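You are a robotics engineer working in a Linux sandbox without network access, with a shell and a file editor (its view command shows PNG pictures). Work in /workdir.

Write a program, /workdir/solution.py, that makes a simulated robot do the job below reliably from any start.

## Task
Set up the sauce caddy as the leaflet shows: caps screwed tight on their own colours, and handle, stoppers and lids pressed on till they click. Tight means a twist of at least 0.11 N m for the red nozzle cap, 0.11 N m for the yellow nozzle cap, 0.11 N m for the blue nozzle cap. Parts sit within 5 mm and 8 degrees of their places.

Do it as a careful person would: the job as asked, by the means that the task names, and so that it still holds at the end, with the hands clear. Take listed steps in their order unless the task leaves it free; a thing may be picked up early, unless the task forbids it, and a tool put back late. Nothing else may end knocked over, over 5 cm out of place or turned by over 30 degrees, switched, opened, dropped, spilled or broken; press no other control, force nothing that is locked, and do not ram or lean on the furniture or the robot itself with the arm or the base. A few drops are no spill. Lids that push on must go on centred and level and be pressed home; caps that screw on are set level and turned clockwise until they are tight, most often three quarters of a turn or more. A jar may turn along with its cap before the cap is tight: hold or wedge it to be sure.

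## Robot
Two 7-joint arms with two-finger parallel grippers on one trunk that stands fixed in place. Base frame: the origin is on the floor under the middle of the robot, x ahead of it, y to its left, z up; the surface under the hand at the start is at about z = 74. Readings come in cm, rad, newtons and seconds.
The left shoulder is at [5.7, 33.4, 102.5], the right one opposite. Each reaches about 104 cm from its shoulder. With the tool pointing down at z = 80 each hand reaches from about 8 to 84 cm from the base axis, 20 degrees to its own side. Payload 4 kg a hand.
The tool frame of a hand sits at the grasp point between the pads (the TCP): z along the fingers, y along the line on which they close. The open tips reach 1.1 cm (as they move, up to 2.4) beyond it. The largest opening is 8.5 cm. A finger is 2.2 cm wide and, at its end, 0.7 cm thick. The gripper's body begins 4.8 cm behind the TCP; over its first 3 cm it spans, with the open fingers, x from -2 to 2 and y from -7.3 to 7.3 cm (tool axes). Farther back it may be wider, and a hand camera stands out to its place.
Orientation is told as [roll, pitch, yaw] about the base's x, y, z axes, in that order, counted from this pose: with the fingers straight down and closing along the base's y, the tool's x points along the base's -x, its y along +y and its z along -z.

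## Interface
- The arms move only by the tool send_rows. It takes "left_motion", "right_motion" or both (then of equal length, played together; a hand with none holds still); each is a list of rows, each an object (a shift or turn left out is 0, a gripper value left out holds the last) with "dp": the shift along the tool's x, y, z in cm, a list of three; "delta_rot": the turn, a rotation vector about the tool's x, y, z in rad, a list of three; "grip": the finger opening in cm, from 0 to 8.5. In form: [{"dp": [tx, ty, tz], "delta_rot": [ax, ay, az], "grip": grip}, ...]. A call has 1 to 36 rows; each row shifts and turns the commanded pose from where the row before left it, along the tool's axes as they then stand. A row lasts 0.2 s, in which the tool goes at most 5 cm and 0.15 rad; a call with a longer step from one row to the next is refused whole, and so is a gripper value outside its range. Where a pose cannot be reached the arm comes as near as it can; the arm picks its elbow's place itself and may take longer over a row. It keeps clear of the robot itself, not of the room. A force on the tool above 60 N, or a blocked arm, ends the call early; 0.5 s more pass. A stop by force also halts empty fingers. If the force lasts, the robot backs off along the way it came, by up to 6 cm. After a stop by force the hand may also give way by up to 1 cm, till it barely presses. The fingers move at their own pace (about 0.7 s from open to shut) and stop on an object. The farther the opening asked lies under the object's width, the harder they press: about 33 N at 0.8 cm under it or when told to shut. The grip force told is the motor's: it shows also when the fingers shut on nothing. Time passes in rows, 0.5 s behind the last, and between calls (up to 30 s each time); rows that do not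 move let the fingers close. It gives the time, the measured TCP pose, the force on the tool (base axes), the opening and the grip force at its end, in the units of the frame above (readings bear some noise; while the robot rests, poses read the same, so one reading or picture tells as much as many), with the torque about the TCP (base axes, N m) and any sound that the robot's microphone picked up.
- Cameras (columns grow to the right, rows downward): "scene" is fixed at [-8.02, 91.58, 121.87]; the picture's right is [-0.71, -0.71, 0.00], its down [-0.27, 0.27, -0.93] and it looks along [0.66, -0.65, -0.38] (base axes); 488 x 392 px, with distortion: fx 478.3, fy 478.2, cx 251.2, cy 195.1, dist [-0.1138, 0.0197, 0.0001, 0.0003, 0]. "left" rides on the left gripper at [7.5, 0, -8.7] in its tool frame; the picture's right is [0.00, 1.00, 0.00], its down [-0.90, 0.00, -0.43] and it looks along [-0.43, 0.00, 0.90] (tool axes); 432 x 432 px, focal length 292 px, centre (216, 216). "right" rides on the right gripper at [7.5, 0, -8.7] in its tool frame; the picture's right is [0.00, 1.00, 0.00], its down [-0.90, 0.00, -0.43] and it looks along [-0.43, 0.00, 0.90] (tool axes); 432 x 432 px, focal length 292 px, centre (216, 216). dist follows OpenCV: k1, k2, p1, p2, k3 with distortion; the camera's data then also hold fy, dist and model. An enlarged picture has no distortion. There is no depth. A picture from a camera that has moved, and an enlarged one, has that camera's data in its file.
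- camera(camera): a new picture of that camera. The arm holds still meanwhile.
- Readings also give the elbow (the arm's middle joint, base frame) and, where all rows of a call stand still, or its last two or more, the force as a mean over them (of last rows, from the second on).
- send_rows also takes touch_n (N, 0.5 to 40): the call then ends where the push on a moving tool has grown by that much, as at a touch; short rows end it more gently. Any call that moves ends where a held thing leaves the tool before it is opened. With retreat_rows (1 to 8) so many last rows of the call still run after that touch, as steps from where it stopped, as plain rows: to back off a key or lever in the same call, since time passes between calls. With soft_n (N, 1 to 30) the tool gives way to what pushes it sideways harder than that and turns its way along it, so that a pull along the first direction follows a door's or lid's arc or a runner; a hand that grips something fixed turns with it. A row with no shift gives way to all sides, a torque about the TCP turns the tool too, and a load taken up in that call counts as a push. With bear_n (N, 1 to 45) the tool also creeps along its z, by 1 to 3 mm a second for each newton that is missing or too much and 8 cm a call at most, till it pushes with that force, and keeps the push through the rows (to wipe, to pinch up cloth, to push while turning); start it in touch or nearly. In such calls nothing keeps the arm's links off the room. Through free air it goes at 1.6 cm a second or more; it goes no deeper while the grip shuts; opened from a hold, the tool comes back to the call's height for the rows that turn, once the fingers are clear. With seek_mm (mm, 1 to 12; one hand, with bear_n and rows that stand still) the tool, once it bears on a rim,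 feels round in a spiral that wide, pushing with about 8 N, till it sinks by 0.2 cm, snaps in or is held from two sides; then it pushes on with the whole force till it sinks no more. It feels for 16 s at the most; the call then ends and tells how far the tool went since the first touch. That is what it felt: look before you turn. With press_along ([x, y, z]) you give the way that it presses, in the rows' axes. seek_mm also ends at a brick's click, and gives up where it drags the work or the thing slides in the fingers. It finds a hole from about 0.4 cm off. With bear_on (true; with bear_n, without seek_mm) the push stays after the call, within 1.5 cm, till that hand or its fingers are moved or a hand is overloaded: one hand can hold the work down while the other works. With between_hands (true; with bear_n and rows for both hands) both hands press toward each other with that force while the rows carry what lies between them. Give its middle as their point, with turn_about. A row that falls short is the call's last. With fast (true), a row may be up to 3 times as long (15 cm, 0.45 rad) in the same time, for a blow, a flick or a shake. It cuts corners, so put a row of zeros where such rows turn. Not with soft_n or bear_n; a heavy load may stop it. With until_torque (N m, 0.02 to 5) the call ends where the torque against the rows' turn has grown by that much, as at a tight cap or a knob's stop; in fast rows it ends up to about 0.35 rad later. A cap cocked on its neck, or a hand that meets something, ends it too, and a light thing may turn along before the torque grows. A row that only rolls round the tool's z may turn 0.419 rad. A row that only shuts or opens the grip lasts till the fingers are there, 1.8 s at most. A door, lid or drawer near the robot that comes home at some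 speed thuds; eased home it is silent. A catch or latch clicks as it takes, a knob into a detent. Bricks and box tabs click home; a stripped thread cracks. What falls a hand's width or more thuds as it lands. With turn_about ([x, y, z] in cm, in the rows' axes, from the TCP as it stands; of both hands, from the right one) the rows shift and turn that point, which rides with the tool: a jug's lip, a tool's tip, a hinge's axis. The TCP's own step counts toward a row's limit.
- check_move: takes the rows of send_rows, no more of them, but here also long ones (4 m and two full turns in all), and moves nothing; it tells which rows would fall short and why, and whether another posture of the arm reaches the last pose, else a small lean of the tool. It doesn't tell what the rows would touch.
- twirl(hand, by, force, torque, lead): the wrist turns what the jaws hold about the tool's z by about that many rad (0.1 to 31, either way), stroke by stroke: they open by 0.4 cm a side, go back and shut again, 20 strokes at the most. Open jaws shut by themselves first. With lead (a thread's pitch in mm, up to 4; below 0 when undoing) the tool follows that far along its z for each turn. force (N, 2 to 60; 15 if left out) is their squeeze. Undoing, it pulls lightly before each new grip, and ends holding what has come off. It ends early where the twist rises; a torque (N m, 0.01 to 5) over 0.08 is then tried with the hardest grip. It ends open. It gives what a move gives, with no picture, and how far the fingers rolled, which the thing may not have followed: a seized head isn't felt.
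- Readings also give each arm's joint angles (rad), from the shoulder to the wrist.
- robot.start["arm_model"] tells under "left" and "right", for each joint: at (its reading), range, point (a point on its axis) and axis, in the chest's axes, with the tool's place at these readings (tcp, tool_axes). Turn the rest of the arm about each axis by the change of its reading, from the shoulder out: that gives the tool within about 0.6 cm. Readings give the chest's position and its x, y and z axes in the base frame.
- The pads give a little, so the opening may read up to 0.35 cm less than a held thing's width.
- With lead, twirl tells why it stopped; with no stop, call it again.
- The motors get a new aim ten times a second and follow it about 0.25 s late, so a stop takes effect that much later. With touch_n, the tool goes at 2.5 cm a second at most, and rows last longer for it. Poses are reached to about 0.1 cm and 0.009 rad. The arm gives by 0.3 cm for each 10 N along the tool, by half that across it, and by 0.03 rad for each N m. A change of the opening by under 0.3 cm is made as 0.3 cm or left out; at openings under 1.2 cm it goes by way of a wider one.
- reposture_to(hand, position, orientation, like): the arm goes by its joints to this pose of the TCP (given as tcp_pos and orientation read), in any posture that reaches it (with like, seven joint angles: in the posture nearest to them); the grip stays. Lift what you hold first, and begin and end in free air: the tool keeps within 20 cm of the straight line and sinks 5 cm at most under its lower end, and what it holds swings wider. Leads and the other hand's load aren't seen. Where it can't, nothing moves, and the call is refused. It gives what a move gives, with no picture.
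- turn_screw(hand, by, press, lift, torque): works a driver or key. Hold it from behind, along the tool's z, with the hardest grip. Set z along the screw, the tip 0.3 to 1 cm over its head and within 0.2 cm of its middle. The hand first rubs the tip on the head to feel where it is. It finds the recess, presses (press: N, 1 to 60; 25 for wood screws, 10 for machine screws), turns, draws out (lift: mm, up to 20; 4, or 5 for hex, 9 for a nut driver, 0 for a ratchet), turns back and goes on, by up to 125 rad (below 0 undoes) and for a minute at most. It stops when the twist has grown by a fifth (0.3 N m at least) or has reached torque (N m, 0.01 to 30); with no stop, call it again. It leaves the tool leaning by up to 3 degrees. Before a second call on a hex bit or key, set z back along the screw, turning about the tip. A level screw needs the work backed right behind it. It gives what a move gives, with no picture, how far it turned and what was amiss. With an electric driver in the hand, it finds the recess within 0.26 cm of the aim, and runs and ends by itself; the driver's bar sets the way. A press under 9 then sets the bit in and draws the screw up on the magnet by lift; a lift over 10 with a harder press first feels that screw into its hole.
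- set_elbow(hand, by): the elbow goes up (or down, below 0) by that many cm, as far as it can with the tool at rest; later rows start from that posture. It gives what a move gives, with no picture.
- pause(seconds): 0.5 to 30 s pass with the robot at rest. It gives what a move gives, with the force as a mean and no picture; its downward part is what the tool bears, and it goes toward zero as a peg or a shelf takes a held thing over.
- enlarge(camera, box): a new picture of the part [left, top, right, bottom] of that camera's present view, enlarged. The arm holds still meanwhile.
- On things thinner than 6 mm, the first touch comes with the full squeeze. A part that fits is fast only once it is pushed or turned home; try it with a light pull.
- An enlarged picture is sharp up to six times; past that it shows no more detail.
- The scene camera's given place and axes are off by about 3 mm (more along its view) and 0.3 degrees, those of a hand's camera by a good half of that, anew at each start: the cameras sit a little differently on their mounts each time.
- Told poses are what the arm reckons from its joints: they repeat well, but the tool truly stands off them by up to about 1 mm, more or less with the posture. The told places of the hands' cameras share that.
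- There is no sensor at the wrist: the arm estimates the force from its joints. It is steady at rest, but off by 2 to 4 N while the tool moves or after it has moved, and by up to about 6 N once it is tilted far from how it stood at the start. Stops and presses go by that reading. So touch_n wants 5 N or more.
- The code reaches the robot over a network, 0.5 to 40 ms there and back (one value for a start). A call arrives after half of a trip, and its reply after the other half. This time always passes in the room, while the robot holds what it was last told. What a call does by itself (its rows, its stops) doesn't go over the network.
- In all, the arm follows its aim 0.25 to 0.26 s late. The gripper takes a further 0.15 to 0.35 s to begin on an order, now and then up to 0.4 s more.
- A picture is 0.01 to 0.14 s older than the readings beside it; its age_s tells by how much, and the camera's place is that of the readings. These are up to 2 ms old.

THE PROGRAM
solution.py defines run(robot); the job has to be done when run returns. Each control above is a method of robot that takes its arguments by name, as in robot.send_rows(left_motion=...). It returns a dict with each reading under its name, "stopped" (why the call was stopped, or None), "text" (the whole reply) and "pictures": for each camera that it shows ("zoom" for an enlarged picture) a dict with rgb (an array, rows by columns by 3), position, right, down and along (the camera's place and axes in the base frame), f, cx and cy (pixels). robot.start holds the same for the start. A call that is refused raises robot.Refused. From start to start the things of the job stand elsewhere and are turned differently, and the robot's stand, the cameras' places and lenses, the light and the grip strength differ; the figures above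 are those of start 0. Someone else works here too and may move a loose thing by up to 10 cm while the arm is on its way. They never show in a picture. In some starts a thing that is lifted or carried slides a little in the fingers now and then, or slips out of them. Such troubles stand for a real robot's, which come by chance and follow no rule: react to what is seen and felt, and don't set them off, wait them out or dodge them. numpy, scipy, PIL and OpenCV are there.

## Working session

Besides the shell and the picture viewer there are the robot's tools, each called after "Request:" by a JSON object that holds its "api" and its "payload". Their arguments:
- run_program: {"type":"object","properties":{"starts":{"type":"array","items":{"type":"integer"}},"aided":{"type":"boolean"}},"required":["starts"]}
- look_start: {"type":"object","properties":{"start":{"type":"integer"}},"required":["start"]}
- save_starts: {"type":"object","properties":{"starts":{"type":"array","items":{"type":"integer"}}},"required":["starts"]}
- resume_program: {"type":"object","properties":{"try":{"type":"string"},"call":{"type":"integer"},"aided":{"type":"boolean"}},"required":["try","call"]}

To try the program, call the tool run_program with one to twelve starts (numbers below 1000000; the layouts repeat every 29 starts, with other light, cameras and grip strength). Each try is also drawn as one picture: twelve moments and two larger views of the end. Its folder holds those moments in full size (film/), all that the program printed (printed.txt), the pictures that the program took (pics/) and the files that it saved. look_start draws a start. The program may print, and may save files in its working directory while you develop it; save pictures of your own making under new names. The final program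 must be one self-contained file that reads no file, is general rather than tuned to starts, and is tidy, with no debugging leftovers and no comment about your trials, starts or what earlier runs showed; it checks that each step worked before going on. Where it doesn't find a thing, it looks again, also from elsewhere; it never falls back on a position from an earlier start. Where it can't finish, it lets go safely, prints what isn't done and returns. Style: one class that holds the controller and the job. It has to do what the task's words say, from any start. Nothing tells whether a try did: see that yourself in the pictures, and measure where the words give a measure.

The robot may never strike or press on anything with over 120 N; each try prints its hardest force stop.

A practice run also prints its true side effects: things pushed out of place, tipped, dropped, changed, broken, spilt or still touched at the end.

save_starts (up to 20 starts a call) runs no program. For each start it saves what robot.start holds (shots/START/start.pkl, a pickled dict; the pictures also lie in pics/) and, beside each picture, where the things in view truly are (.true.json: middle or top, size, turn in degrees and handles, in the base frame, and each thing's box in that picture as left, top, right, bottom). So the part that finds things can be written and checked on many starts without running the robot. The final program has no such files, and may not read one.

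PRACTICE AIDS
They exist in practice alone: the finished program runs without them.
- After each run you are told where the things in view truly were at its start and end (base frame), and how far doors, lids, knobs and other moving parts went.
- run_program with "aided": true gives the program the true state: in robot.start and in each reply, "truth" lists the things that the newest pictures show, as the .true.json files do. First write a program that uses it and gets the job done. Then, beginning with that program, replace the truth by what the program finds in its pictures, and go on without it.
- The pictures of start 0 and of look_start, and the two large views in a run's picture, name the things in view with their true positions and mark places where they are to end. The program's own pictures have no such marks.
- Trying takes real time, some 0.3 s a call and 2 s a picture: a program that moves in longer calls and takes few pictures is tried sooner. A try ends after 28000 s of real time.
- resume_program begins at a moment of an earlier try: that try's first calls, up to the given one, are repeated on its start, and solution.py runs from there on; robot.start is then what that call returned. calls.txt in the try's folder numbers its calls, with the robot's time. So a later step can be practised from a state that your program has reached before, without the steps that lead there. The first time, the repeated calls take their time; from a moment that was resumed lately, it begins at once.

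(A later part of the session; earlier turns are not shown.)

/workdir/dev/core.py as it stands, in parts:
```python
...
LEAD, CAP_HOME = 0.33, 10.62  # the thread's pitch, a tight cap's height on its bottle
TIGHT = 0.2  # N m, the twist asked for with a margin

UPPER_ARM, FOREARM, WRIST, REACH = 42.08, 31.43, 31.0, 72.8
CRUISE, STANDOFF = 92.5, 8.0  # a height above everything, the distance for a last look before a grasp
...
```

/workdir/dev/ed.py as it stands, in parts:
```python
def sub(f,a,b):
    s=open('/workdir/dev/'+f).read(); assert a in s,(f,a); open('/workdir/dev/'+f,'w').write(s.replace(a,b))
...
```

```bash
cd /workdir/dev && cat /tmp/r.py; cat opt.json
```

```text
import sys; sys.path.insert(0,'/workdir/dev')
from t_case import *
from t_kin import make
c,p,views,r=case('023_start73:1095'); T=c.seek(p,views,.55,True); c.update(p,T@turned_over(p)); c.robot=Record(start=pickle.load(open('/workdir/shots/0/start.pkl','rb'))); d=make(c); pk=d.pick
d.pick=lambda q,m:(d.notes.append(f'{q.name} {m.hand[0]} w{m.width:.1f} tilt{m.tilt:.2f} c{m.cost:.1f} '+('H' if m.goal is None else P(m.goal))),pk(q,m))[1]
d.park('left'); d.park('right'); t=time.time(); print(d.attempt(d.bring,p),d.robot.low,d.notes,time.time()-t)
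{"draw":0,"setbacks":10}
```

```bash
cd /workdir/dev && sed -n 1,45p parts.py
```

```text
# ---------------------------------------------------------------- the job's things

def thing(name, shape, holds=(), base=None, seat=(0, 0, 0), yaw=0.0, entry=4.0, fastening=None, edge_holds=()):
    """Something on the table, at the pose T once it is found.

    Each hold is a width, the lowest height of the pads and how far tilted fingers may pass the middle.
    An edge hold, for a plate that lies flat, is the y and z of a place on it and its width there.
    The seat is the thing's place on its base, and the entry is how deep it goes in there.
    """
    return Record(name=name, shape=shape, skin=cloud(shape.pieces, 0.6), holds=holds, base=base, entry=entry,
                  seat=upright(seat, yaw), fastening=fastening, edge_holds=edge_holds,
                  T=None, mounted=False, fast=False, lost=False, upset=False)


def leaflet_steps(tray):
    """The parts in the leaflet's order. The tray's x points to its back row and its y to the left."""
    dividers, bottles, caps, stoppers, jars, lids = [], [], [], [], [], []
    for side, y in (("left", PITCH / 2), ("right", -PITCH / 2)):
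        dividers.append(thing(f"{side} divider", DIVIDER, [(0.4, 2.1, 0), (0.4, 3.35, 0), (0.4, 2.1, -7.5)],
                              tray, (0, y, FLOOR), yaw=np.pi / 2,
                              edge_holds=[(at, 2, 4) for at in (4.5, -4.5, 2.3, -2.3, 0, 5.7, -5.7)]))
    handle = thing("handle", HANDLE, [(0.6, 10.5, 0), (0.6, 11.7, 0)], tray, (0, 0, FLOOR), fastening="press",
                   edge_holds=[(at, 2, 4) for at in (7.45, -7.45, 8.4, -8.4)])
    for sauce, body, colour, y in (("peanut", "tan", "yellow", 0), ("chilli", "red", "red", PITCH),
                                   ("soy", "brown", "blue", -PITCH)):
        bottles.append(thing(f"{sauce} bottle", bottle_shape(body, colour),
                             [(2.92, 10.7, 0.5), (4.96, 7, 1.2), *SIDE_HOLDS], tray, (ROW, y, FLOOR)))
        caps.append(thing(f"{colour} cap", cap_shape(colour), [(3.78, 0.3, 0.5)],
                          bottles[-1], (0, 0, 11.1), entry=0.9, fastening="screw"))
        stoppers.append(thing(f"{colour} stopper", stopper_shape(colour), [(1.65, 0.3, 0.6), (1.65, -0.3, 0.6)],
                              caps[-1], (0, 0, 2.75), entry=1.5, fastening="press"))
    shaker = thing("shaker", SHAKER, [(4.56, 6.2, 0.6), (4.56, 4.6, 1.4), (4.56, 2, 1.2)], tray, (-ROW, 0, FLOOR))
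    for colour, y in (("green", PITCH), ("pink", -PITCH)):
        jars.append(thing(f"{colour} jar", jar_shape(colour),
                          [(4.88, 4.3, 1.0), (4.36, 5.7, 0.5), (4.88, 3, 1.2), (4.88, 1, 1.2)], tray, (-ROW, y, FLOOR)))
        lids.append(thing(f"{colour} lid", lid_shape(colour), [(5.04, 0.3, 0.5)],
                          jars[-1], (0, 0, 5.7), entry=1.2, fastening="press"))
    return [*dividers, handle, *bottles, *caps, *stoppers, shaker, *jars, *lids]


def is_done(part):
    return part.mounted and (part.fast or not part.fastening)
```

```bash
cd /workdir/dev && python3 - <<'E'
from ed import *
sub('core.py','TIGHT = 0.2  # N m, the twist asked for with a margin\n','TIGHT = 0.2  # N m, the twist asked for with a margin\nSIDE_HOLDS = [(4.96, 3.6, 1.2), (4.96, 3.6, 0.6)]  # holds on a bottle\'s body\n')
E
python3 build.py; python3 lint.py; OMP_NUM_THREADS=1 timeout 500 python3 t_kin.py 3 | tail -8; OMP_NUM_THREADS=1 timeout 300 python3 /tmp/r.py
```

```text
1909 lines
unused globals ['y']
unused methods set()
long lines 0 120
3 96s {'R': 14, 'E': 14, 's': 443, 'fail': 0} elbow (107, 'chilli bottle') R:chilli bottle
True (122, '') ['green lid r w5.0 tilt3.14 c10.4 H', 'green lid l w5.0 tilt0.35 c6.4 [56 -11 81|t0 y-57]'] 30.624742031097412
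```

```bash
cd /workdir/dev; cat build.py; cat trace_tools.py; cat tail.py; cat lint.py
```

```text
import sys,os
D='/workdir/dev/'
def source(): return ''.join(open(D+f).read() for f in ('core.py','parts.py','kin.py','head.py','arm.py','see.py','plan.py','job.py') if os.path.exists(D+f))
if __name__=='__main__':
    s=source(); open(D+'built.py','w').write(s)
    if len(sys.argv)>1: open('/workdir/solution.py','w').write(s+(open(D+sys.argv[1]).read() if sys.argv[1]!='final' else ''))
    print(len(s.split('\n')),'lines')
"""dev only: wraps the solution with logging"""
import time,pickle,functools,traceback,os,json,numpy as np
NAMES={'peanut bottle':'peanut sauce bottle','chilli bottle':'chilli sauce bottle','soy bottle':'sweet soy sauce bottle','handle':'black carrying handle','shaker':'steel pepper shaker','green jar':'green topping jar','pink jar':'pink topping jar','green lid':'green jar lid'}
for c in('red','yellow','blue'): NAMES[c+' cap']=c+' nozzle cap'; NAMES[c+' stopper']=c+' tip stopper'
def traced(G):
    def run(robot):
        C=G['SauceCaddy']; log=open('log.txt','w'); t0=time.time(); S=dict(depth=0,truth={},calls=0,pics=0,c=None)
        opt=json.load(open('/workdir/dev/opt.json')) if os.path.exists('/workdir/dev/opt.json') else {}
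        def out(*a): print('  '*S['depth']+' '.join(str(x) for x in a),file=log,flush=True)
        def P(T): return '[%.2f %.2f %.2f|t%.0f y%.0f]'%(*T[:3,3],np.degrees(min(G['tilt_of'](T),np.pi-G['tilt_of'](T))),np.degrees(np.arctan2(-T[0,1],T[1,1])))
        def err(p):
            if p.T is None: return 'NONE'
            ts=[t for t in S['truth'] if t['name']==NAMES.get(p.name) or ('divider' in p.name and 'divider' in t['name'])]
            if not ts: return ''
            m=G['middle_of'](p); t=min(ts,key=lambda t:np.linalg.norm(m-t['centre'])); d=m-t['centre']
            return 'err %.2f,%.2f,%.2f t%.0f/%s'%(*d,np.degrees(G['tilt_of'](p.T)),t['tilt'])
        def F(x):
            if isinstance(x,np.ndarray) and x.shape==(4,4): return P(x)
            if hasattr(x,'name'): return x.name
            if hasattr(x,'image'): return 'view'
            if hasattr(x,'__dict__'): return '{'+' '.join(f'{k}={F(v)}' for k,v in vars(x).items())+'}'
            if isinstance(x,(float,np.floating)): return '%.2f'%x
            if isinstance(x,np.ndarray): return str(x.round(2).tolist())
            if isinstance(x,(list,tuple)): return '('+','.join(F(v) for v in x[:3])+')' if len(x)<4 else f'<{len(x)}>'
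            return str(x)[:90]
        class R:
            start=robot.start; Refused=robot.Refused
            def __getattr__(s,n):
                def f(**k):
                    S['calls']+=1
                    r=getattr(robot,n)(**k)
                    if 'truth' in r and n=='camera': S['truth']=r['truth']
                    if n in('camera','enlarge'): out(f"#{S['calls']} {n}"); return r
                    if n=='check_move':
                        if 'every row is in' not in r['text']: out(f"#{S['calls']} CHECK",r['text'][:300].replace('\n',' '))
                        return r
                    h=k.get('hand') or ('left' if 'left_motion' in k else 'right' if 'right_motion' in k else None)
                    extra=[l for l in r['text'].split('\n') if not l.startswith(('time_s','left_','right_','chest','left joints','right joints','ran all'))]
                    o={a:b for a,b in k.items() if not a.endswith('motion') and a not in('hand','like','press_along','position','orientation')}
                    if h:
                        T=G['pose'](r[h+'_tcp_pos'],G['Rotation'].from_euler('xyz',r[h+'_orientation']).as_matrix()*(-1,1,-1))
                        out(f"#{S['calls']} {n[:5]} {h[0]} n{len(k.get(h+'_motion',[]))} {o or ''} t{r['time_s']:.0f} {P(T)} w{r[h+'_gripper_width']} F{r[h+'_force']} e{r[h+'_elbow'][2]:.0f} q3,5,6,7={[round(r[h+'_joint angles'][i],1) for i in(2,4,5,6)]}",' '.join(extra)[:400 if n=='twirl' else 100].replace('the force on the tool changed by as much as was asked; the commanded pose','TOUCH'))
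                    else: out(f"#{S['calls']} {n} M",r['left_torque'],r['right_torque'],' '.join(extra)[:100])
                    return r
                return f
        def things(): return {t.name:{k:getattr(t,k) for k in('T','mounted','fast','holds')} for t in(c.board,c.leaflet,c.tray,*c.parts)}
        def wrap(n,quiet=False):
            f=getattr(C,n)
            @functools.wraps(f)
            def g(self,*a,**k):
                t=time.time(); a0=a
                if not quiet: out(f'> {n}',*[F(x) for x in a],f'@{t-t0:.0f}s')
                if n in('refit','refit_load') and len(a)==2 and not S.get('inref'):
                    v=a[1]; rec=dict(kind=n,arg=a[0] if n=='refit_load' else a[0].name,call=S['calls'],truth=S['truth'],things=things(),fixtures=[(i,T) for i,(_,T) in enumerate(self.fixtures)],state={k:x for k,x in self.state.items() if k.startswith(('left','right'))},
                        held={h:l and {**vars(l),'part':l.part.name} for h,l in self.held.items()},view=dict(hand=v.hand,told=v.told,T=v.T,f=v.f,centre=v.centre,size=v.size),white=self.white,
                        png=G['cv2'].imencode('.png',(v.image*self.white).round().clip(0,255).astype(np.uint8))[1])
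                    with open('fits.pkl','ab') as fh: pickle.dump(rec,fh)
                S['depth']+=1
                try: r=f(self,*a,**k)
                except Exception as e:
                    S['depth']-=1; out(f'! {n}',repr(e)[:300]); raise
                S['depth']-=1
                if n in('refit','refit_load'):
                    a=(a[0],a[1]); p=self.root(a[0]) if n=='refit' else self.held[a[0]].part
                    out(f'= {n} {p.name} {r is None or r} m{self.match(p,p.T,list(a0[1:])):.2f} {P(p.T)} {err(p)}', P(self.held[a[0]].local) if n=='refit_load' else '')
                    if opt.get('draw'):
                        import dv; v=a[1]; v.rgb=(v.image*self.white).clip(0,255).astype(np.uint8); dv.Image.fromarray(dv.draw(v,[(e.shape,e.T) for e in self.stack(p)[:1 if p is self.tray else 9]],1.5)).save(f"fit{S['calls']:04d}_{n}.jpg")
                elif n=='seek': out(f'= seek {a[0].name}',F(r),err(G['Record'](**{**vars(a[0]),'T':r})),f'{time.time()-t:.1f}s')
                elif quiet or r is not None: out(f'= {n}',F(r),f'{time.time()-t:.1f}s')
                return r
            setattr(C,n,g)
        for n in 'survey relocate pick place release bring press start_thread tighten twist_test screw recover persist reposture take_over inspect put_down identify check_hanging withdraw make_room drag'.split():
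            if hasattr(C,n): wrap(n)
        for n in 'refit refit_load next_move best_touch best_drag best_stroke seek'.split(): wrap(n,True)
        ins=C.inspect; lr=C.look_round
        def look_round(self,item):
            S['round']=lr(self,item); S['nr']=S.get('nr',0)+1
            pickle.dump(dict(item=item.name,things=things(),truth=S['truth'],views=[dict(hand=v.hand,told=v.told,T=v.T,f=v.f,centre=v.centre,size=v.size,image=(v.image*100).round().astype(np.uint8),hands=[(None,T) for _,T in v.hands]) for v in S['round']]),open(f"round{S['calls']:04d}.pkl",'wb'))
            return list(S['round'])
        def inspect(self):
            ins(self); out('INSPECT',*[f"{p.name}:{self.match(p,p.T,S['round']):.2f}" for p in self.known(self.leaflet)])
        C.inspect=inspect; C.look_round=look_round
        ov=C.overview
        def overview(self,views,scatter):
            ov(self,views,scatter)
            if not S.get('saved'):
                S['saved']=1; pickle.dump([(v.hand,v.told,(v.image*100).round().astype(np.uint8)) for v in views],open('views.pkl','wb'))
        C.overview=overview
        ce=C.check_hole; cn=C.check_notch; sh=G['shows_hole']
        def shows_hole(v,p):
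            r=sh(v,p); S['nz']=S.get('nz',0)+1
            pickle.dump(dict(view={k:getattr(v,k) for k in('T','f','centre','size')},image=(v.image*100).round().astype(np.uint8),T=p.T,name=p.name,truth=S['truth']),open(f"zoom{S['calls']:04d}.pkl",'wb')); return r
        def check_ends(self,p):
            T=p.T; (ce if 'stopper' in p.name else cn)(self,p); out('= check_ends',p.name,'FLIPPED' if T[:3,2]@p.T[:3,2]<0 else 'kept',err(p))
        G['shows_hole']=shows_hole; C.check_hole=C.check_notch=check_ends
        if opt.get('drop'):
            pk=C.pick; D=opt['drop']; rng=np.random.default_rng([D['seed'],int(abs(robot.start['left_tcp_pos'][0])*100)]); done=set()
            def pick(self,part,move):
                giving=any(self.held.values()); r=pk(self,part,move); key=(part.name,len(self.stack(part)))
                if r and not giving and key not in done:
                    done.add(key)
                    if rng.random()<D['p'].get(part.name.split()[-1]+'+'*(key[1]>1),0):
                        h=move.hand; high=rng.uniform(*D['h']); tilt=rng.uniform(*D['tilt'])*rng.choice([-1,1]); way=rng.uniform(0,7)
                        if 'lid' in part.name or 'stopper' in part.name or 'cap' in part.name: tilt*=D.get('more',1)
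                        out('DROP',part.name,'h%.1f tilt%.2f'%(high,tilt)); T=G['raised'](self.tcp(h),high); self.glide(h,T); room=self.room(h)[1]
                        for k in range(12):
                            T2=G['nudged'](T,np.r_[0,0,0,np.cos(way+k*.53),np.sin(way+k*.53),0]*tilt)
                            if all(room(U)>.5 and G['strain'](h,U)<9 for U in G['steps']([T,T2],1,.1)):
                                try: self.glide(h,T2); break
                                except RuntimeError: pass
                        self.held[h]=None; self.grip(h,self.opening(h)+1.5); self.call('pause',seconds=1); self.update(part,self.settled(part,part.T)); S['rec']=S.get('rec',0)-1
                        raise RuntimeError('TEST')
                return r
            C.pick=pick
            G['print']=lambda s:None if 'TEST' in s else print(s)
        c=C(R())
        rc=C.recover
        def recover(self,*a):
            S['rec']=S.get('rec',0)+1
            if S['rec']>opt.get('setbacks',99): raise SystemExit
            return rc(self,*a)
        C.recover=recover
        def save(tag):
            st={k:getattr(c,k) for k in('mount_error','parked','snaps')}; st['things']={t.name:{k:getattr(t,k) for k in('T','mounted','fast','holds')} for t in(c.board,c.leaflet,c.tray,*c.parts)}
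            st['fixtures']=c.fixtures; st['call']=S['calls']; pickle.dump(st,open(f'state_{tag}.pkl','wb'))
        ps=C.persist
        def persist(self,part):
            save(part.name.replace(' ','_')); out(f"STATE {part.name} after call {S['calls']}")
            if opt.get('until')==part.name: raise SystemExit
            r=ps(self,part)
            if not G['is_done'](part) and not opt.get('drop'): raise SystemExit
        C.persist=persist
        if opt.get('resume'):
            st=pickle.load(open(opt['resume'],'rb')); C.survey=lambda self:None
            for k in('mount_error','parked','snaps','fixtures'): setattr(c,k,st[k])
            for t in(c.board,c.leaflet,c.tray,*c.parts): vars(t).update({k:v for k,v in st['things'][t.name].items() if k!='holds'})
            S['calls']=st['call']
        if opt.get('exp'):
            ns=dict(G); ns['out']=out; exec(open('/workdir/dev/'+opt['exp']).read(),ns); c.run=lambda:ns['exp'](c)
        try: c.run()
        except SystemExit: pass
        except Exception: out(traceback.format_exc()); print(traceback.format_exc()[-600:])
        out('END',time.time()-t0,c.state['time_s']); print('real %.0f s, robot %.0f s, calls %d'%(time.time()-t0,c.state['time_s'],S['calls']))
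    return run


import sys
sys.path.insert(0, '/workdir/dev')
import trace_tools
run = trace_tools.traced(globals())
import ast,builtins,sys,symtable,re
src=open('/workdir/dev/built.py').read(); tree=ast.parse(src); top=symtable.symtable(src,'b','exec')
G={s.get_name() for s in top.get_symbols() if s.is_assigned() or s.is_imported() or s.is_namespace()}|set(dir(builtins)); used=set()
def walk(t):
    for s in t.get_symbols():
        if s.is_global() and s.is_referenced():
            used.add(s.get_name())
            if s.get_name() not in G: print('undefined',s.get_name(),'in',t.get_name())
        if t.get_type()=='function' and s.is_local() and not s.is_referenced() and s.get_name() not in('_','self','.0') and not re.search(r'\b%s\b.*\b%s\b'%(s.get_name(),s.get_name()),ast.get_source_segment(src,next(n for n in ast.walk(tree) if isinstance(n,(ast.FunctionDef,ast.Lambda,ast.GeneratorExp)) and n.lineno==t.get_lineno())) or '',re.S): print('unused local',s.get_name(),'in',t.get_name())
    for c in t.get_children(): walk(c)
walk(top)
print('unused globals',[g for g in G-used-set(dir(builtins))-{'run'}])
cls=next(n for n in tree.body if isinstance(n,ast.ClassDef)); M={n.name:n for n in cls.body if isinstance(n,ast.FunctionDef)}
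A={n.attr for n in ast.walk(cls) if isinstance(n,ast.Attribute) and isinstance(n.value,ast.Name) and n.value.id=='self' and isinstance(n.ctx,ast.Store)}
U=set()
for n in ast.walk(cls):
    if isinstance(n,ast.Attribute) and isinstance(n.value,ast.Name) and n.value.id=='self':
        U.add(n.attr)
        if n.attr not in M and n.attr not in A: print('no attr',n.attr,n.lineno)
F={n.name:n for n in tree.body if isinstance(n,ast.FunctionDef)}
for n in ast.walk(tree):
    if isinstance(n,ast.Call) and not any(isinstance(a,ast.Starred) for a in n.args):
        f=M.get(n.func.attr) if isinstance(n.func,ast.Attribute) and getattr(n.func.value,'id',0)=='self' else F.get(getattr(n.func,'id',0))
        if f:
            k=len(f.args.args)-(f.name in M and f is M[f.name]); g=len(n.args)+len(n.keywords)
            if len(n.args)>k and not f.args.vararg or g<k-len(f.args.defaults): print('arity',f.name,n.lineno)
print('unused methods',set(M)-U-{'run','__init__','screw','press'}); print('long lines',sum(len(l)>120 for l in src.split('\n')),max(map(len,src.split('\n'))))
```

```bash
cd /workdir/dev && cat job.py
```

```text
    # ------------------------------------------------------------ handling

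    def reach_for(self, part, move, opening, short=0.0):
        """Brings the hand to the part, checking on the way. Returns the pose, or None if the part was elsewhere."""
        hand, planned = move.hand, part.T
        self.use(hand)
        self.travel(hand, self.standoff(hand, move.tool), opening)
        view = self.look(hand)
        near = [] if any(self.held.values()) else self.loose(part)
        for each in [part, *(other for other in near if self.match(other, other.T, [view]) < 0.35)]:
            if not self.refit(each, view):
                self.relocate(each)
                return None
        tool = spun_like(part, part.T, planned) @ inverse(planned) @ move.tool
        if self.glide(hand, backed(tool, STANDOFF - 2), backed(tool, short), pace=1, touch_n=10):
            self.barred.append((hand, tool))
            raise RuntimeError(f"the fingers met something at the {part.name}")
        self.align(hand, backed(tool, short))
        return tool

    def close_on(self, hand, part, width):
        opening = self.opening(hand)
        self.grip(hand, 0)
        if not width - 0.45 < self.opening(hand) < width + 0.5:
            self.grip(hand, opening)
            self.barred.append((hand, self.tcp(hand)))
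            raise RuntimeError(f"the fingers missed the {part.name}")
        local = inverse(self.tcp(hand)) @ part.T
        local = local if by_edges(part, width) else squeezed(part, local)
        return Record(part=part, width=width, source=part.T, grasped=local, local=local)

    def pick(self, part, move):
        """Lifts the part or takes it from the other hand. Tells whether it was where the move was planned for."""
        hand, giver = move.hand, OTHER[move.hand]
        tool = self.reach_for(part, move, move.opening, -0.4 * by_edges(part, move.width))
        if tool is None:
            return False
        load = self.close_on(hand, part, move.width)
        if self.held[giver]:
            self.hand_over(giver, load)
            self.glide(giver, backed(self.tcp(giver), 10), pace=2)
            self.park(giver)
        else:
            self.held[hand], mounted, part.mounted = load, part.mounted, False
            lifted = raised(tool, max(rise_from(part, part.T), 2.5))
            if self.glide(hand, lifted, pace=1, touch_n=14) or self.tcp(hand)[2, 3] < lifted[2, 3] - 1:
                self.glide(hand, tool, pace=0.5, touch_n=8)
                self.held[hand], part.mounted = None, mounted
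                self.update(part, load.source)
                self.grip(hand, move.width + 0.8)
                raise RuntimeError(f"the {part.name} is stuck")
        return True

    def hand_over(self, giver, load):
        """Leaves the load to the other hand, which has closed on it."""
        given, self.held[giver] = self.held[giver], None
        self.held[OTHER[giver]], load.source = load, given.source
        self.grip(giver, given.width + 2.5)

    def take_over(self, hand, part):
        """Has this hand take the part that the other one holds out, and seat it."""
        move = self.best_move(part, part.T, [(seat_of(part), 0)], hands=[hand], giver=[self.solid_of(OTHER[hand])])
        if move is None:
            raise RuntimeError(f"the {hand} hand cannot take the {part.name} over")
        self.pick(part, move)
        self.place(hand)

    def place(self, hand, goal=None):
        """Puts the part in the hand at the goal or, with none, on its seat, and lets go of it."""
        load = self.held[hand]
        part, seating = load.part, goal is None
        for _ in range(3):
            goal = seat_of(part) if seating else goal
            rise, (_, tool) = rise_from(part, goal), self.best_place(hand, part, goal, load.local, load.width)
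            if tool is None:
                raise RuntimeError(f"the {part.name} cannot be put down as it is held")
            balls = self.body(load.width, part, load.local)
            self.travel(hand, self.ready_above(hand, tool, balls, rise, self.obstacles(*self.stack(part))))
            view, before = self.look(hand), load.local
            self.refit_load(hand, view)
            if seating and not self.refit(part.base, view):
                self.relocate(self.tray)
            elif norm(offset(load.local, before)[3:]) < 0.1:
                break
        else:
            raise RuntimeError(f"the {part.name} and its place do not keep still")
        self.lower(hand, tool, None if seating else goal)
        self.release(hand, seating)

    def lower(self, hand, planned, spot):
        """Lowers the part in the hand, by sight and by touch, on to the spot or, with none, its seat."""
        load = self.held[hand]
        part = load.part
        slack = 1.3 if spot is not None or part.base is self.tray else 0.45

        def aim():
            goal = seat_of(part) if spot is None else spot
            return spun_like(part, goal, planned @ load.local) @ inverse(load.local), rise_from(part, goal)

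        tool, rise = aim()
        path = [raised(tool, self.tcp(hand)[2, 3] - tool[2, 3]), raised(tool, rise)]
        for attempt in range(4):
            self.glide(hand, *path, pace=1, touch_n=8)
            if spot is None:
                view = self.look(hand)
                self.refit_load(hand, view)
                self.refit(part.base, view)
            tool, rise = aim()
            self.align(hand, raised(tool, rise))
            self.glide(hand, raised(tool, -0.8), pace=0.5, touch_n=7)
            if self.tcp(hand)[2, 3] > tool[2, 3] + slack and attempt:
                self.bear(hand, 10, seek_mm=4)
                self.bear(hand, 2)
            if self.tcp(hand)[2, 3] < tool[2, 3] + slack:
                return
            path = [raised(self.tcp(hand), tool[2, 3] + rise - self.tcp(hand)[2, 3])]
        raise RuntimeError(f"the {part.name} does not go into its place")

    def bear(self, hand, force, moves=None, **options):
        self.send(hand, moves or [{}] * 5, bear_n=force, press_along=(-self.tcp(hand)[2, :3]).tolist(), **options)

    def release(self, hand, seating):
        """Opens the hand, draws it back and checks that the part stays as it was put."""
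        load, self.held[hand] = self.held[hand], None
        part, T = load.part, load.part.T
        seat = spun_like(part, seat_of(part), T)
        self.update(part, pose((*T[:2, 3], seat[2, 3]), seat[:3, :3]) if seating else self.settled(part, T))
        self.grip(hand, load.width + 0.8)
        self.glide(hand, self.standoff(hand, self.tcp(hand)), pace=1.5)
        view = self.look(hand)
        if seating:
            self.refit(part.base, view)
            seat = spun_like(part, seat_of(part), T)
        stayed = self.refit(part, view) and not (seating and norm(part.T[:2, 3] - seat[:2, 3]) > 0.7)
        if seating and (part.base is not self.tray or not is_round(part) or not stayed):
            self.update(part, seat)
        part.mounted = seating
        if not stayed:
            self.relocate(part)

    def make_room(self, part):
        """Sets aside the loose part that crowds this one most or, with none, drags this one elsewhere."""
        points, loose = apply(part.T, part.skin), filter(is_round, self.loose(part))
        for other in sorted(loose, key=lambda other: distance(other.shape, other.T, points).min() / other.shape.bound):
            if distance(other.shape, other.T, points).min() < 1.5 * other.shape.bound:
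                spots = [(spot, 0) for spot in self.free_spots(other) if norm(spot[:3, 3] - middle_of(part)) > 18]
                move = self.best_move(other, other.T, spots[:6])
                if move:
                    return self.pick(other, move) and self.place(move.hand, move.goal)
        return self.drag(part)

    def drag(self, part):
        """Drags a fallen part with the shut tips to where it can be grasped."""
        move = self.best_touch(part)
        shifts = self.best_drag(part, move)
        self.touch(part, move)
        path = steps([shift @ self.tcp(move.hand) for shift in shifts], 0.6, 1)
        if self.reachable(move.hand, path):
            self.bear(move.hand, 6, rows(path))
        self.glide(move.hand, raised(self.tcp(move.hand), 4), pace=1)
        self.relocate(part)

    def bring(self, part):
        """Seats the part, by way of a free spot if it has to be stood up or handed on."""
        for _ in range(5):
            if part.mounted:
                break
            if is_tiny(part) or part.upset and part.fastening == "press" and is_round(part):
                self.check_hole(part)
            elif part.upset and part.shape is DIVIDER:
                self.check_notch(part)
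            move, snaps = self.next_move(part), self.snaps
            if move is None:
                self.make_room(part)
            if move is None or not self.pick(part, move):
                continue
            if move.goal is None:
                self.travel(move.hand, meeting(move.hand, move.local[:3, 2]))
                self.refit_load(move.hand, self.look(move.hand))
                self.take_over(OTHER[move.hand], part)
            else:
                self.place(move.hand, None if is_seat(move.goal) else move.goal)
            part.fast = part.mounted and self.snaps > snaps
        if not part.mounted:
            raise RuntimeError(f"the {part.name} could not be brought to its place")

    def touch(self, part, move):
        """Lowers the shut tips on to the part."""
        tool = self.reach_for(part, move, 0, short=0.6)
        if tool is None:
            raise RuntimeError(f"the {part.name} has left its place")
        self.glide(move.hand, backed(tool, 0.1), raised(tool, -0.8), pace=0.5, touch_n=6)

    def press(self, part):
        """Presses the part with shut fingers, harder and harder, till it clicks."""
        move = self.best_touch(part)
        hand, snaps = move.hand, self.snaps
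        self.touch(part, move)
        for force in (18, 30, 45):
            if self.snaps == snaps:
                self.bear(hand, force)
        if self.snaps == snaps:
            self.glide(hand, raised(self.tcp(hand), -0.6), pace=0.2)
        self.bear(hand, 2)
        self.glide(hand, raised(self.tcp(hand), 4), pace=1.5)
        part.fast = self.snaps > snaps
        if not part.fast:
            raise RuntimeError(f"the {part.name} did not click")

    def start_thread(self, cap):
        """Turns the cap, in short strokes, far enough for the bottle to hang by it."""
        move = self.best_stroke(cap)
        hand, opening = move.hand, cap.holds[0][0] + 0.8
        tool = self.reach_for(cap, move, opening)
        if tool is None:
            raise RuntimeError(f"the {cap.name} has left its place")
        for _ in range(int(np.ceil(3.4 / move.arc))):
            self.close_on(hand, cap, cap.holds[0][0])
            axis, start = pose(cap.T[:3, 3]), self.tcp(hand)
            turned = [axis @ upright((0, 0, 0), -arc) @ inverse(axis) @ start
                      for arc in np.linspace(0, move.arc, int(move.arc / 0.145) + 2)]
            stroke, back = steps([start, *(raised(T, -0.7) for T in turned), turned[-1]], 0.8, 0.148), turned[::-1]
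            if self.send(hand, rows(stroke) + [{}, {"grip": opening}] + rows(back) + [{}]):
                raise RuntimeError(f"the hand met something while turning the {cap.name}")
            sunk = LEAD * move.arc / (2 * np.pi)
            tool, cap.T = raised(tool, -sunk), raised(cap.T, -sunk)
            self.align(hand, tool)
        self.glide(hand, self.standoff(hand, tool), pace=2)

    def check_hanging(self, hand, cap):
        """Makes sure that the bottle has come up with the cap that the hand has lifted."""
        load, bottle, view = self.held[hand], cap.base, self.look(hand)
        found = [find_edges(view, bottle.shape, T, 0.3, self.others(bottle)) for T in (bottle.T, load.source)]
        hanging, standing = (edges.say @ edges.confirmed / (edges.say.sum() + 2) for edges in found)
        if standing > hanging + 0.2:
            local = inverse(self.tcp(hand)) @ cap.T
            bottle.T, bottle.mounted, cap.mounted = load.source, True, False
            self.held[hand] = Record(part=cap, width=load.width, source=bottle.T @ cap.seat, grasped=local, local=local)
            raise RuntimeError(f"the {cap.name} has not caught its thread")

    def tighten(self, hand, cap):
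        """Has the other hand take the bottle by its body while this one turns the cap tight."""
        helper, load, bottle = OTHER[hand], self.held[hand], cap.base
        side = grasp(bottle, SIDE_HOLDS[0], -np.pi / 2)
        station = meeting(helper) @ inverse(side)
        poses = [station @ spin @ inverse(load.local) for spin in spins()]
        self.travel(hand, min(poses, key=lambda T: strain(hand, T) + 0.1 * norm(offset(T, self.tcp(hand))[3:])))
        self.refit_load(hand, self.look(hand))
        self.reach_for(bottle, Record(hand=helper, tool=spun_like(bottle, bottle.T, station) @ side), 8.5)
        self.hand_over(hand, self.close_on(helper, bottle, SIDE_HOLDS[0][0]))
        level = grasp(cap, cap.holds[0], 0)
        self.glide(hand, spun_like(cap, cap.T, self.tcp(hand) @ inverse(level)) @ level, pace=1)
        for _ in range(3):
            self.call("twirl", hand=hand, by=9, force=15, torque=0.25, lead=10 * LEAD)
            cap.fast = self.twist_test(hand) > TIGHT
            if cap.fast:
                break
        cap.T = bottle.T @ pose(Z * CAP_HOME)
        self.glide(hand, backed(self.tcp(hand), STANDOFF), pace=2)

    def twist_test(self, hand):
        """The twist that the other hand bears when this one turns the cap a little further."""
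        holder = f"{OTHER[hand]}_torque"
        self.grip(hand, 3.5)
        rest, twist = self.call("pause", seconds=1)[holder][2], 0
        for _ in range(6):
            self.send(hand, [{"delta_rot": [0, 0, 0.04]}, {}])
            twist = rest - self.call("pause", seconds=0.5)[holder][2]
            if twist > TIGHT:
                break
        self.grip(hand, 5.8)
        return twist

    def screw(self, cap):
        bottle = cap.base
        self.start_thread(cap)
        move = self.best_move(bottle, bottle.T, [(seat_of(bottle), 0)])
        if move is None or not self.pick(bottle, move):
            raise RuntimeError(f"the {bottle.name} cannot be lifted by its cap")
        self.check_hanging(move.hand, cap)
        self.tighten(move.hand, cap)
        self.take_over(move.hand, bottle)
        if not cap.fast:
            raise RuntimeError(f"the {cap.name} does not get tight")

    # ------------------------------------------------------------ the job

    def install(self, part):
        """Brings the part to its seat and fastens it. After a setback it first sees where things are."""
        for each in (part.base, part):
            if each is part or each is not self.tray and not each.mounted:
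                if self.setbacks or each.lost or each.T is None:
                    self.relocate(each, self.setbacks > 1)
                self.bring(each)
        if not is_done(part):
            getattr(self, part.fastening)(part)

    def put_down(self, hand, last_resort):
        """Gets rid of the part in the hand: back where it came from, on a free spot or by way of the other hand."""
        load = self.held[hand]
        part, spots = load.part, self.free_spots(load.part)[:4]
        lying = [resting(part.shape, turn(Y * np.pi / 2), *spot[:2, 3], BOARD) for spot in spots]
        lying += [T @ pose(axes=turn(X * k * np.pi / 4)) for T in lying for k in range(1, 8)]
        for goal in [load.source, *spots] + [self.settled(part, T) for T in lying] * last_resort:
            if self.best_place(hand, part, goal, load.local, load.width)[1] is not None:
                return self.place(hand, None if is_seat(goal) else goal)
        self.take_over(OTHER[hand], part)

    def recover(self, last_resort=False):
        """Draws the empty hands clear and puts down what a hand holds."""
        for hand in SIDE:
            if not self.held[hand] and not self.parked[hand] and self.tcp(hand)[2, 3] < 100:
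                self.grip(hand, self.opening(hand) + 0.6)
                self.glide(hand, backed(self.tcp(hand), 6), pace=1.5)
        for hand in SIDE:
            if self.held[hand]:
                self.use(hand)
                self.put_down(hand, last_resort)

    def attempt(self, action, *arguments):
        """Tells whether the action went through."""
        try:
            action(*arguments)
            return True
        except (RuntimeError, ValueError, IndexError, self.robot.Refused) as trouble:
            print(f"Setback: {trouble}.")
            return False

    def persist(self, part):
        self.barred.clear()
        for count in range(7):
            self.setbacks = count
            if self.attempt(self.install, part):
                return
            if not any(self.attempt(self.recover, last_resort) for last_resort in (False, False, True)):
                raise RuntimeError("the hands cannot be freed")

    def inspect(self):
        """Looks the caddy over for parts that have come off again."""
        views = self.look_round(self.tray)
        self.refit(self.tray, *views)
        for part in self.parts:
            if is_done(part) and self.match(part, part.T, views) < 0.4:
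                self.identify(part, views)

    def assemble(self):
        self.survey()
        for _ in range(2):
            for part in self.parts:
                if not is_done(part) and (part.base is self.tray or is_done(part.base)):
                    self.persist(part)
            self.attempt(self.inspect)
            if all(map(is_done, self.parts)):
                break

    def withdraw(self, hand):
        """Sets down what the hand still holds, by touch alone, and takes the hand away."""
        if self.held[hand]:
            spot = self.free_spots(self.held[hand].part)[0]
            self.travel(hand, pose((*spot[:2, 3], 100), self.tcp(hand)[:3, :3]))
            self.glide(hand, raised(self.tcp(hand), -25), pace=1, touch_n=8)
            self.held[hand] = None
            self.grip(hand, self.opening(hand) + 1.5)
        self.park(hand)

    def run(self):
        self.attempt(self.assemble)
        for hand in SIDE:
            self.attempt(self.withdraw, hand)
        undone = [part.name for part in self.parts if not is_done(part)]
        print(f"Not done: {', '.join(undone)}." if undone else "The caddy is set up.")


def run(robot):
    SauceCaddy(robot).run()
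```

```bash
cd /workdir/dev && echo '{"draw":0,"setbacks":12,"drop":{"seed":5,"h":[3,14],"tilt":[0,0.04],"more":1,"p":{"divider":0.5,"lid":0.7,"stopper":0.3}}}' > opt.json && python3 build.py tail.py && mkdir -p v025 && cp core.py parts.py kin.py head.py arm.py see.py plan.py job.py v025/ && df -h /workdir | tail -1
```

```text
1909 lines
/dev/vda        252G  6.3G   75G   8% /
```

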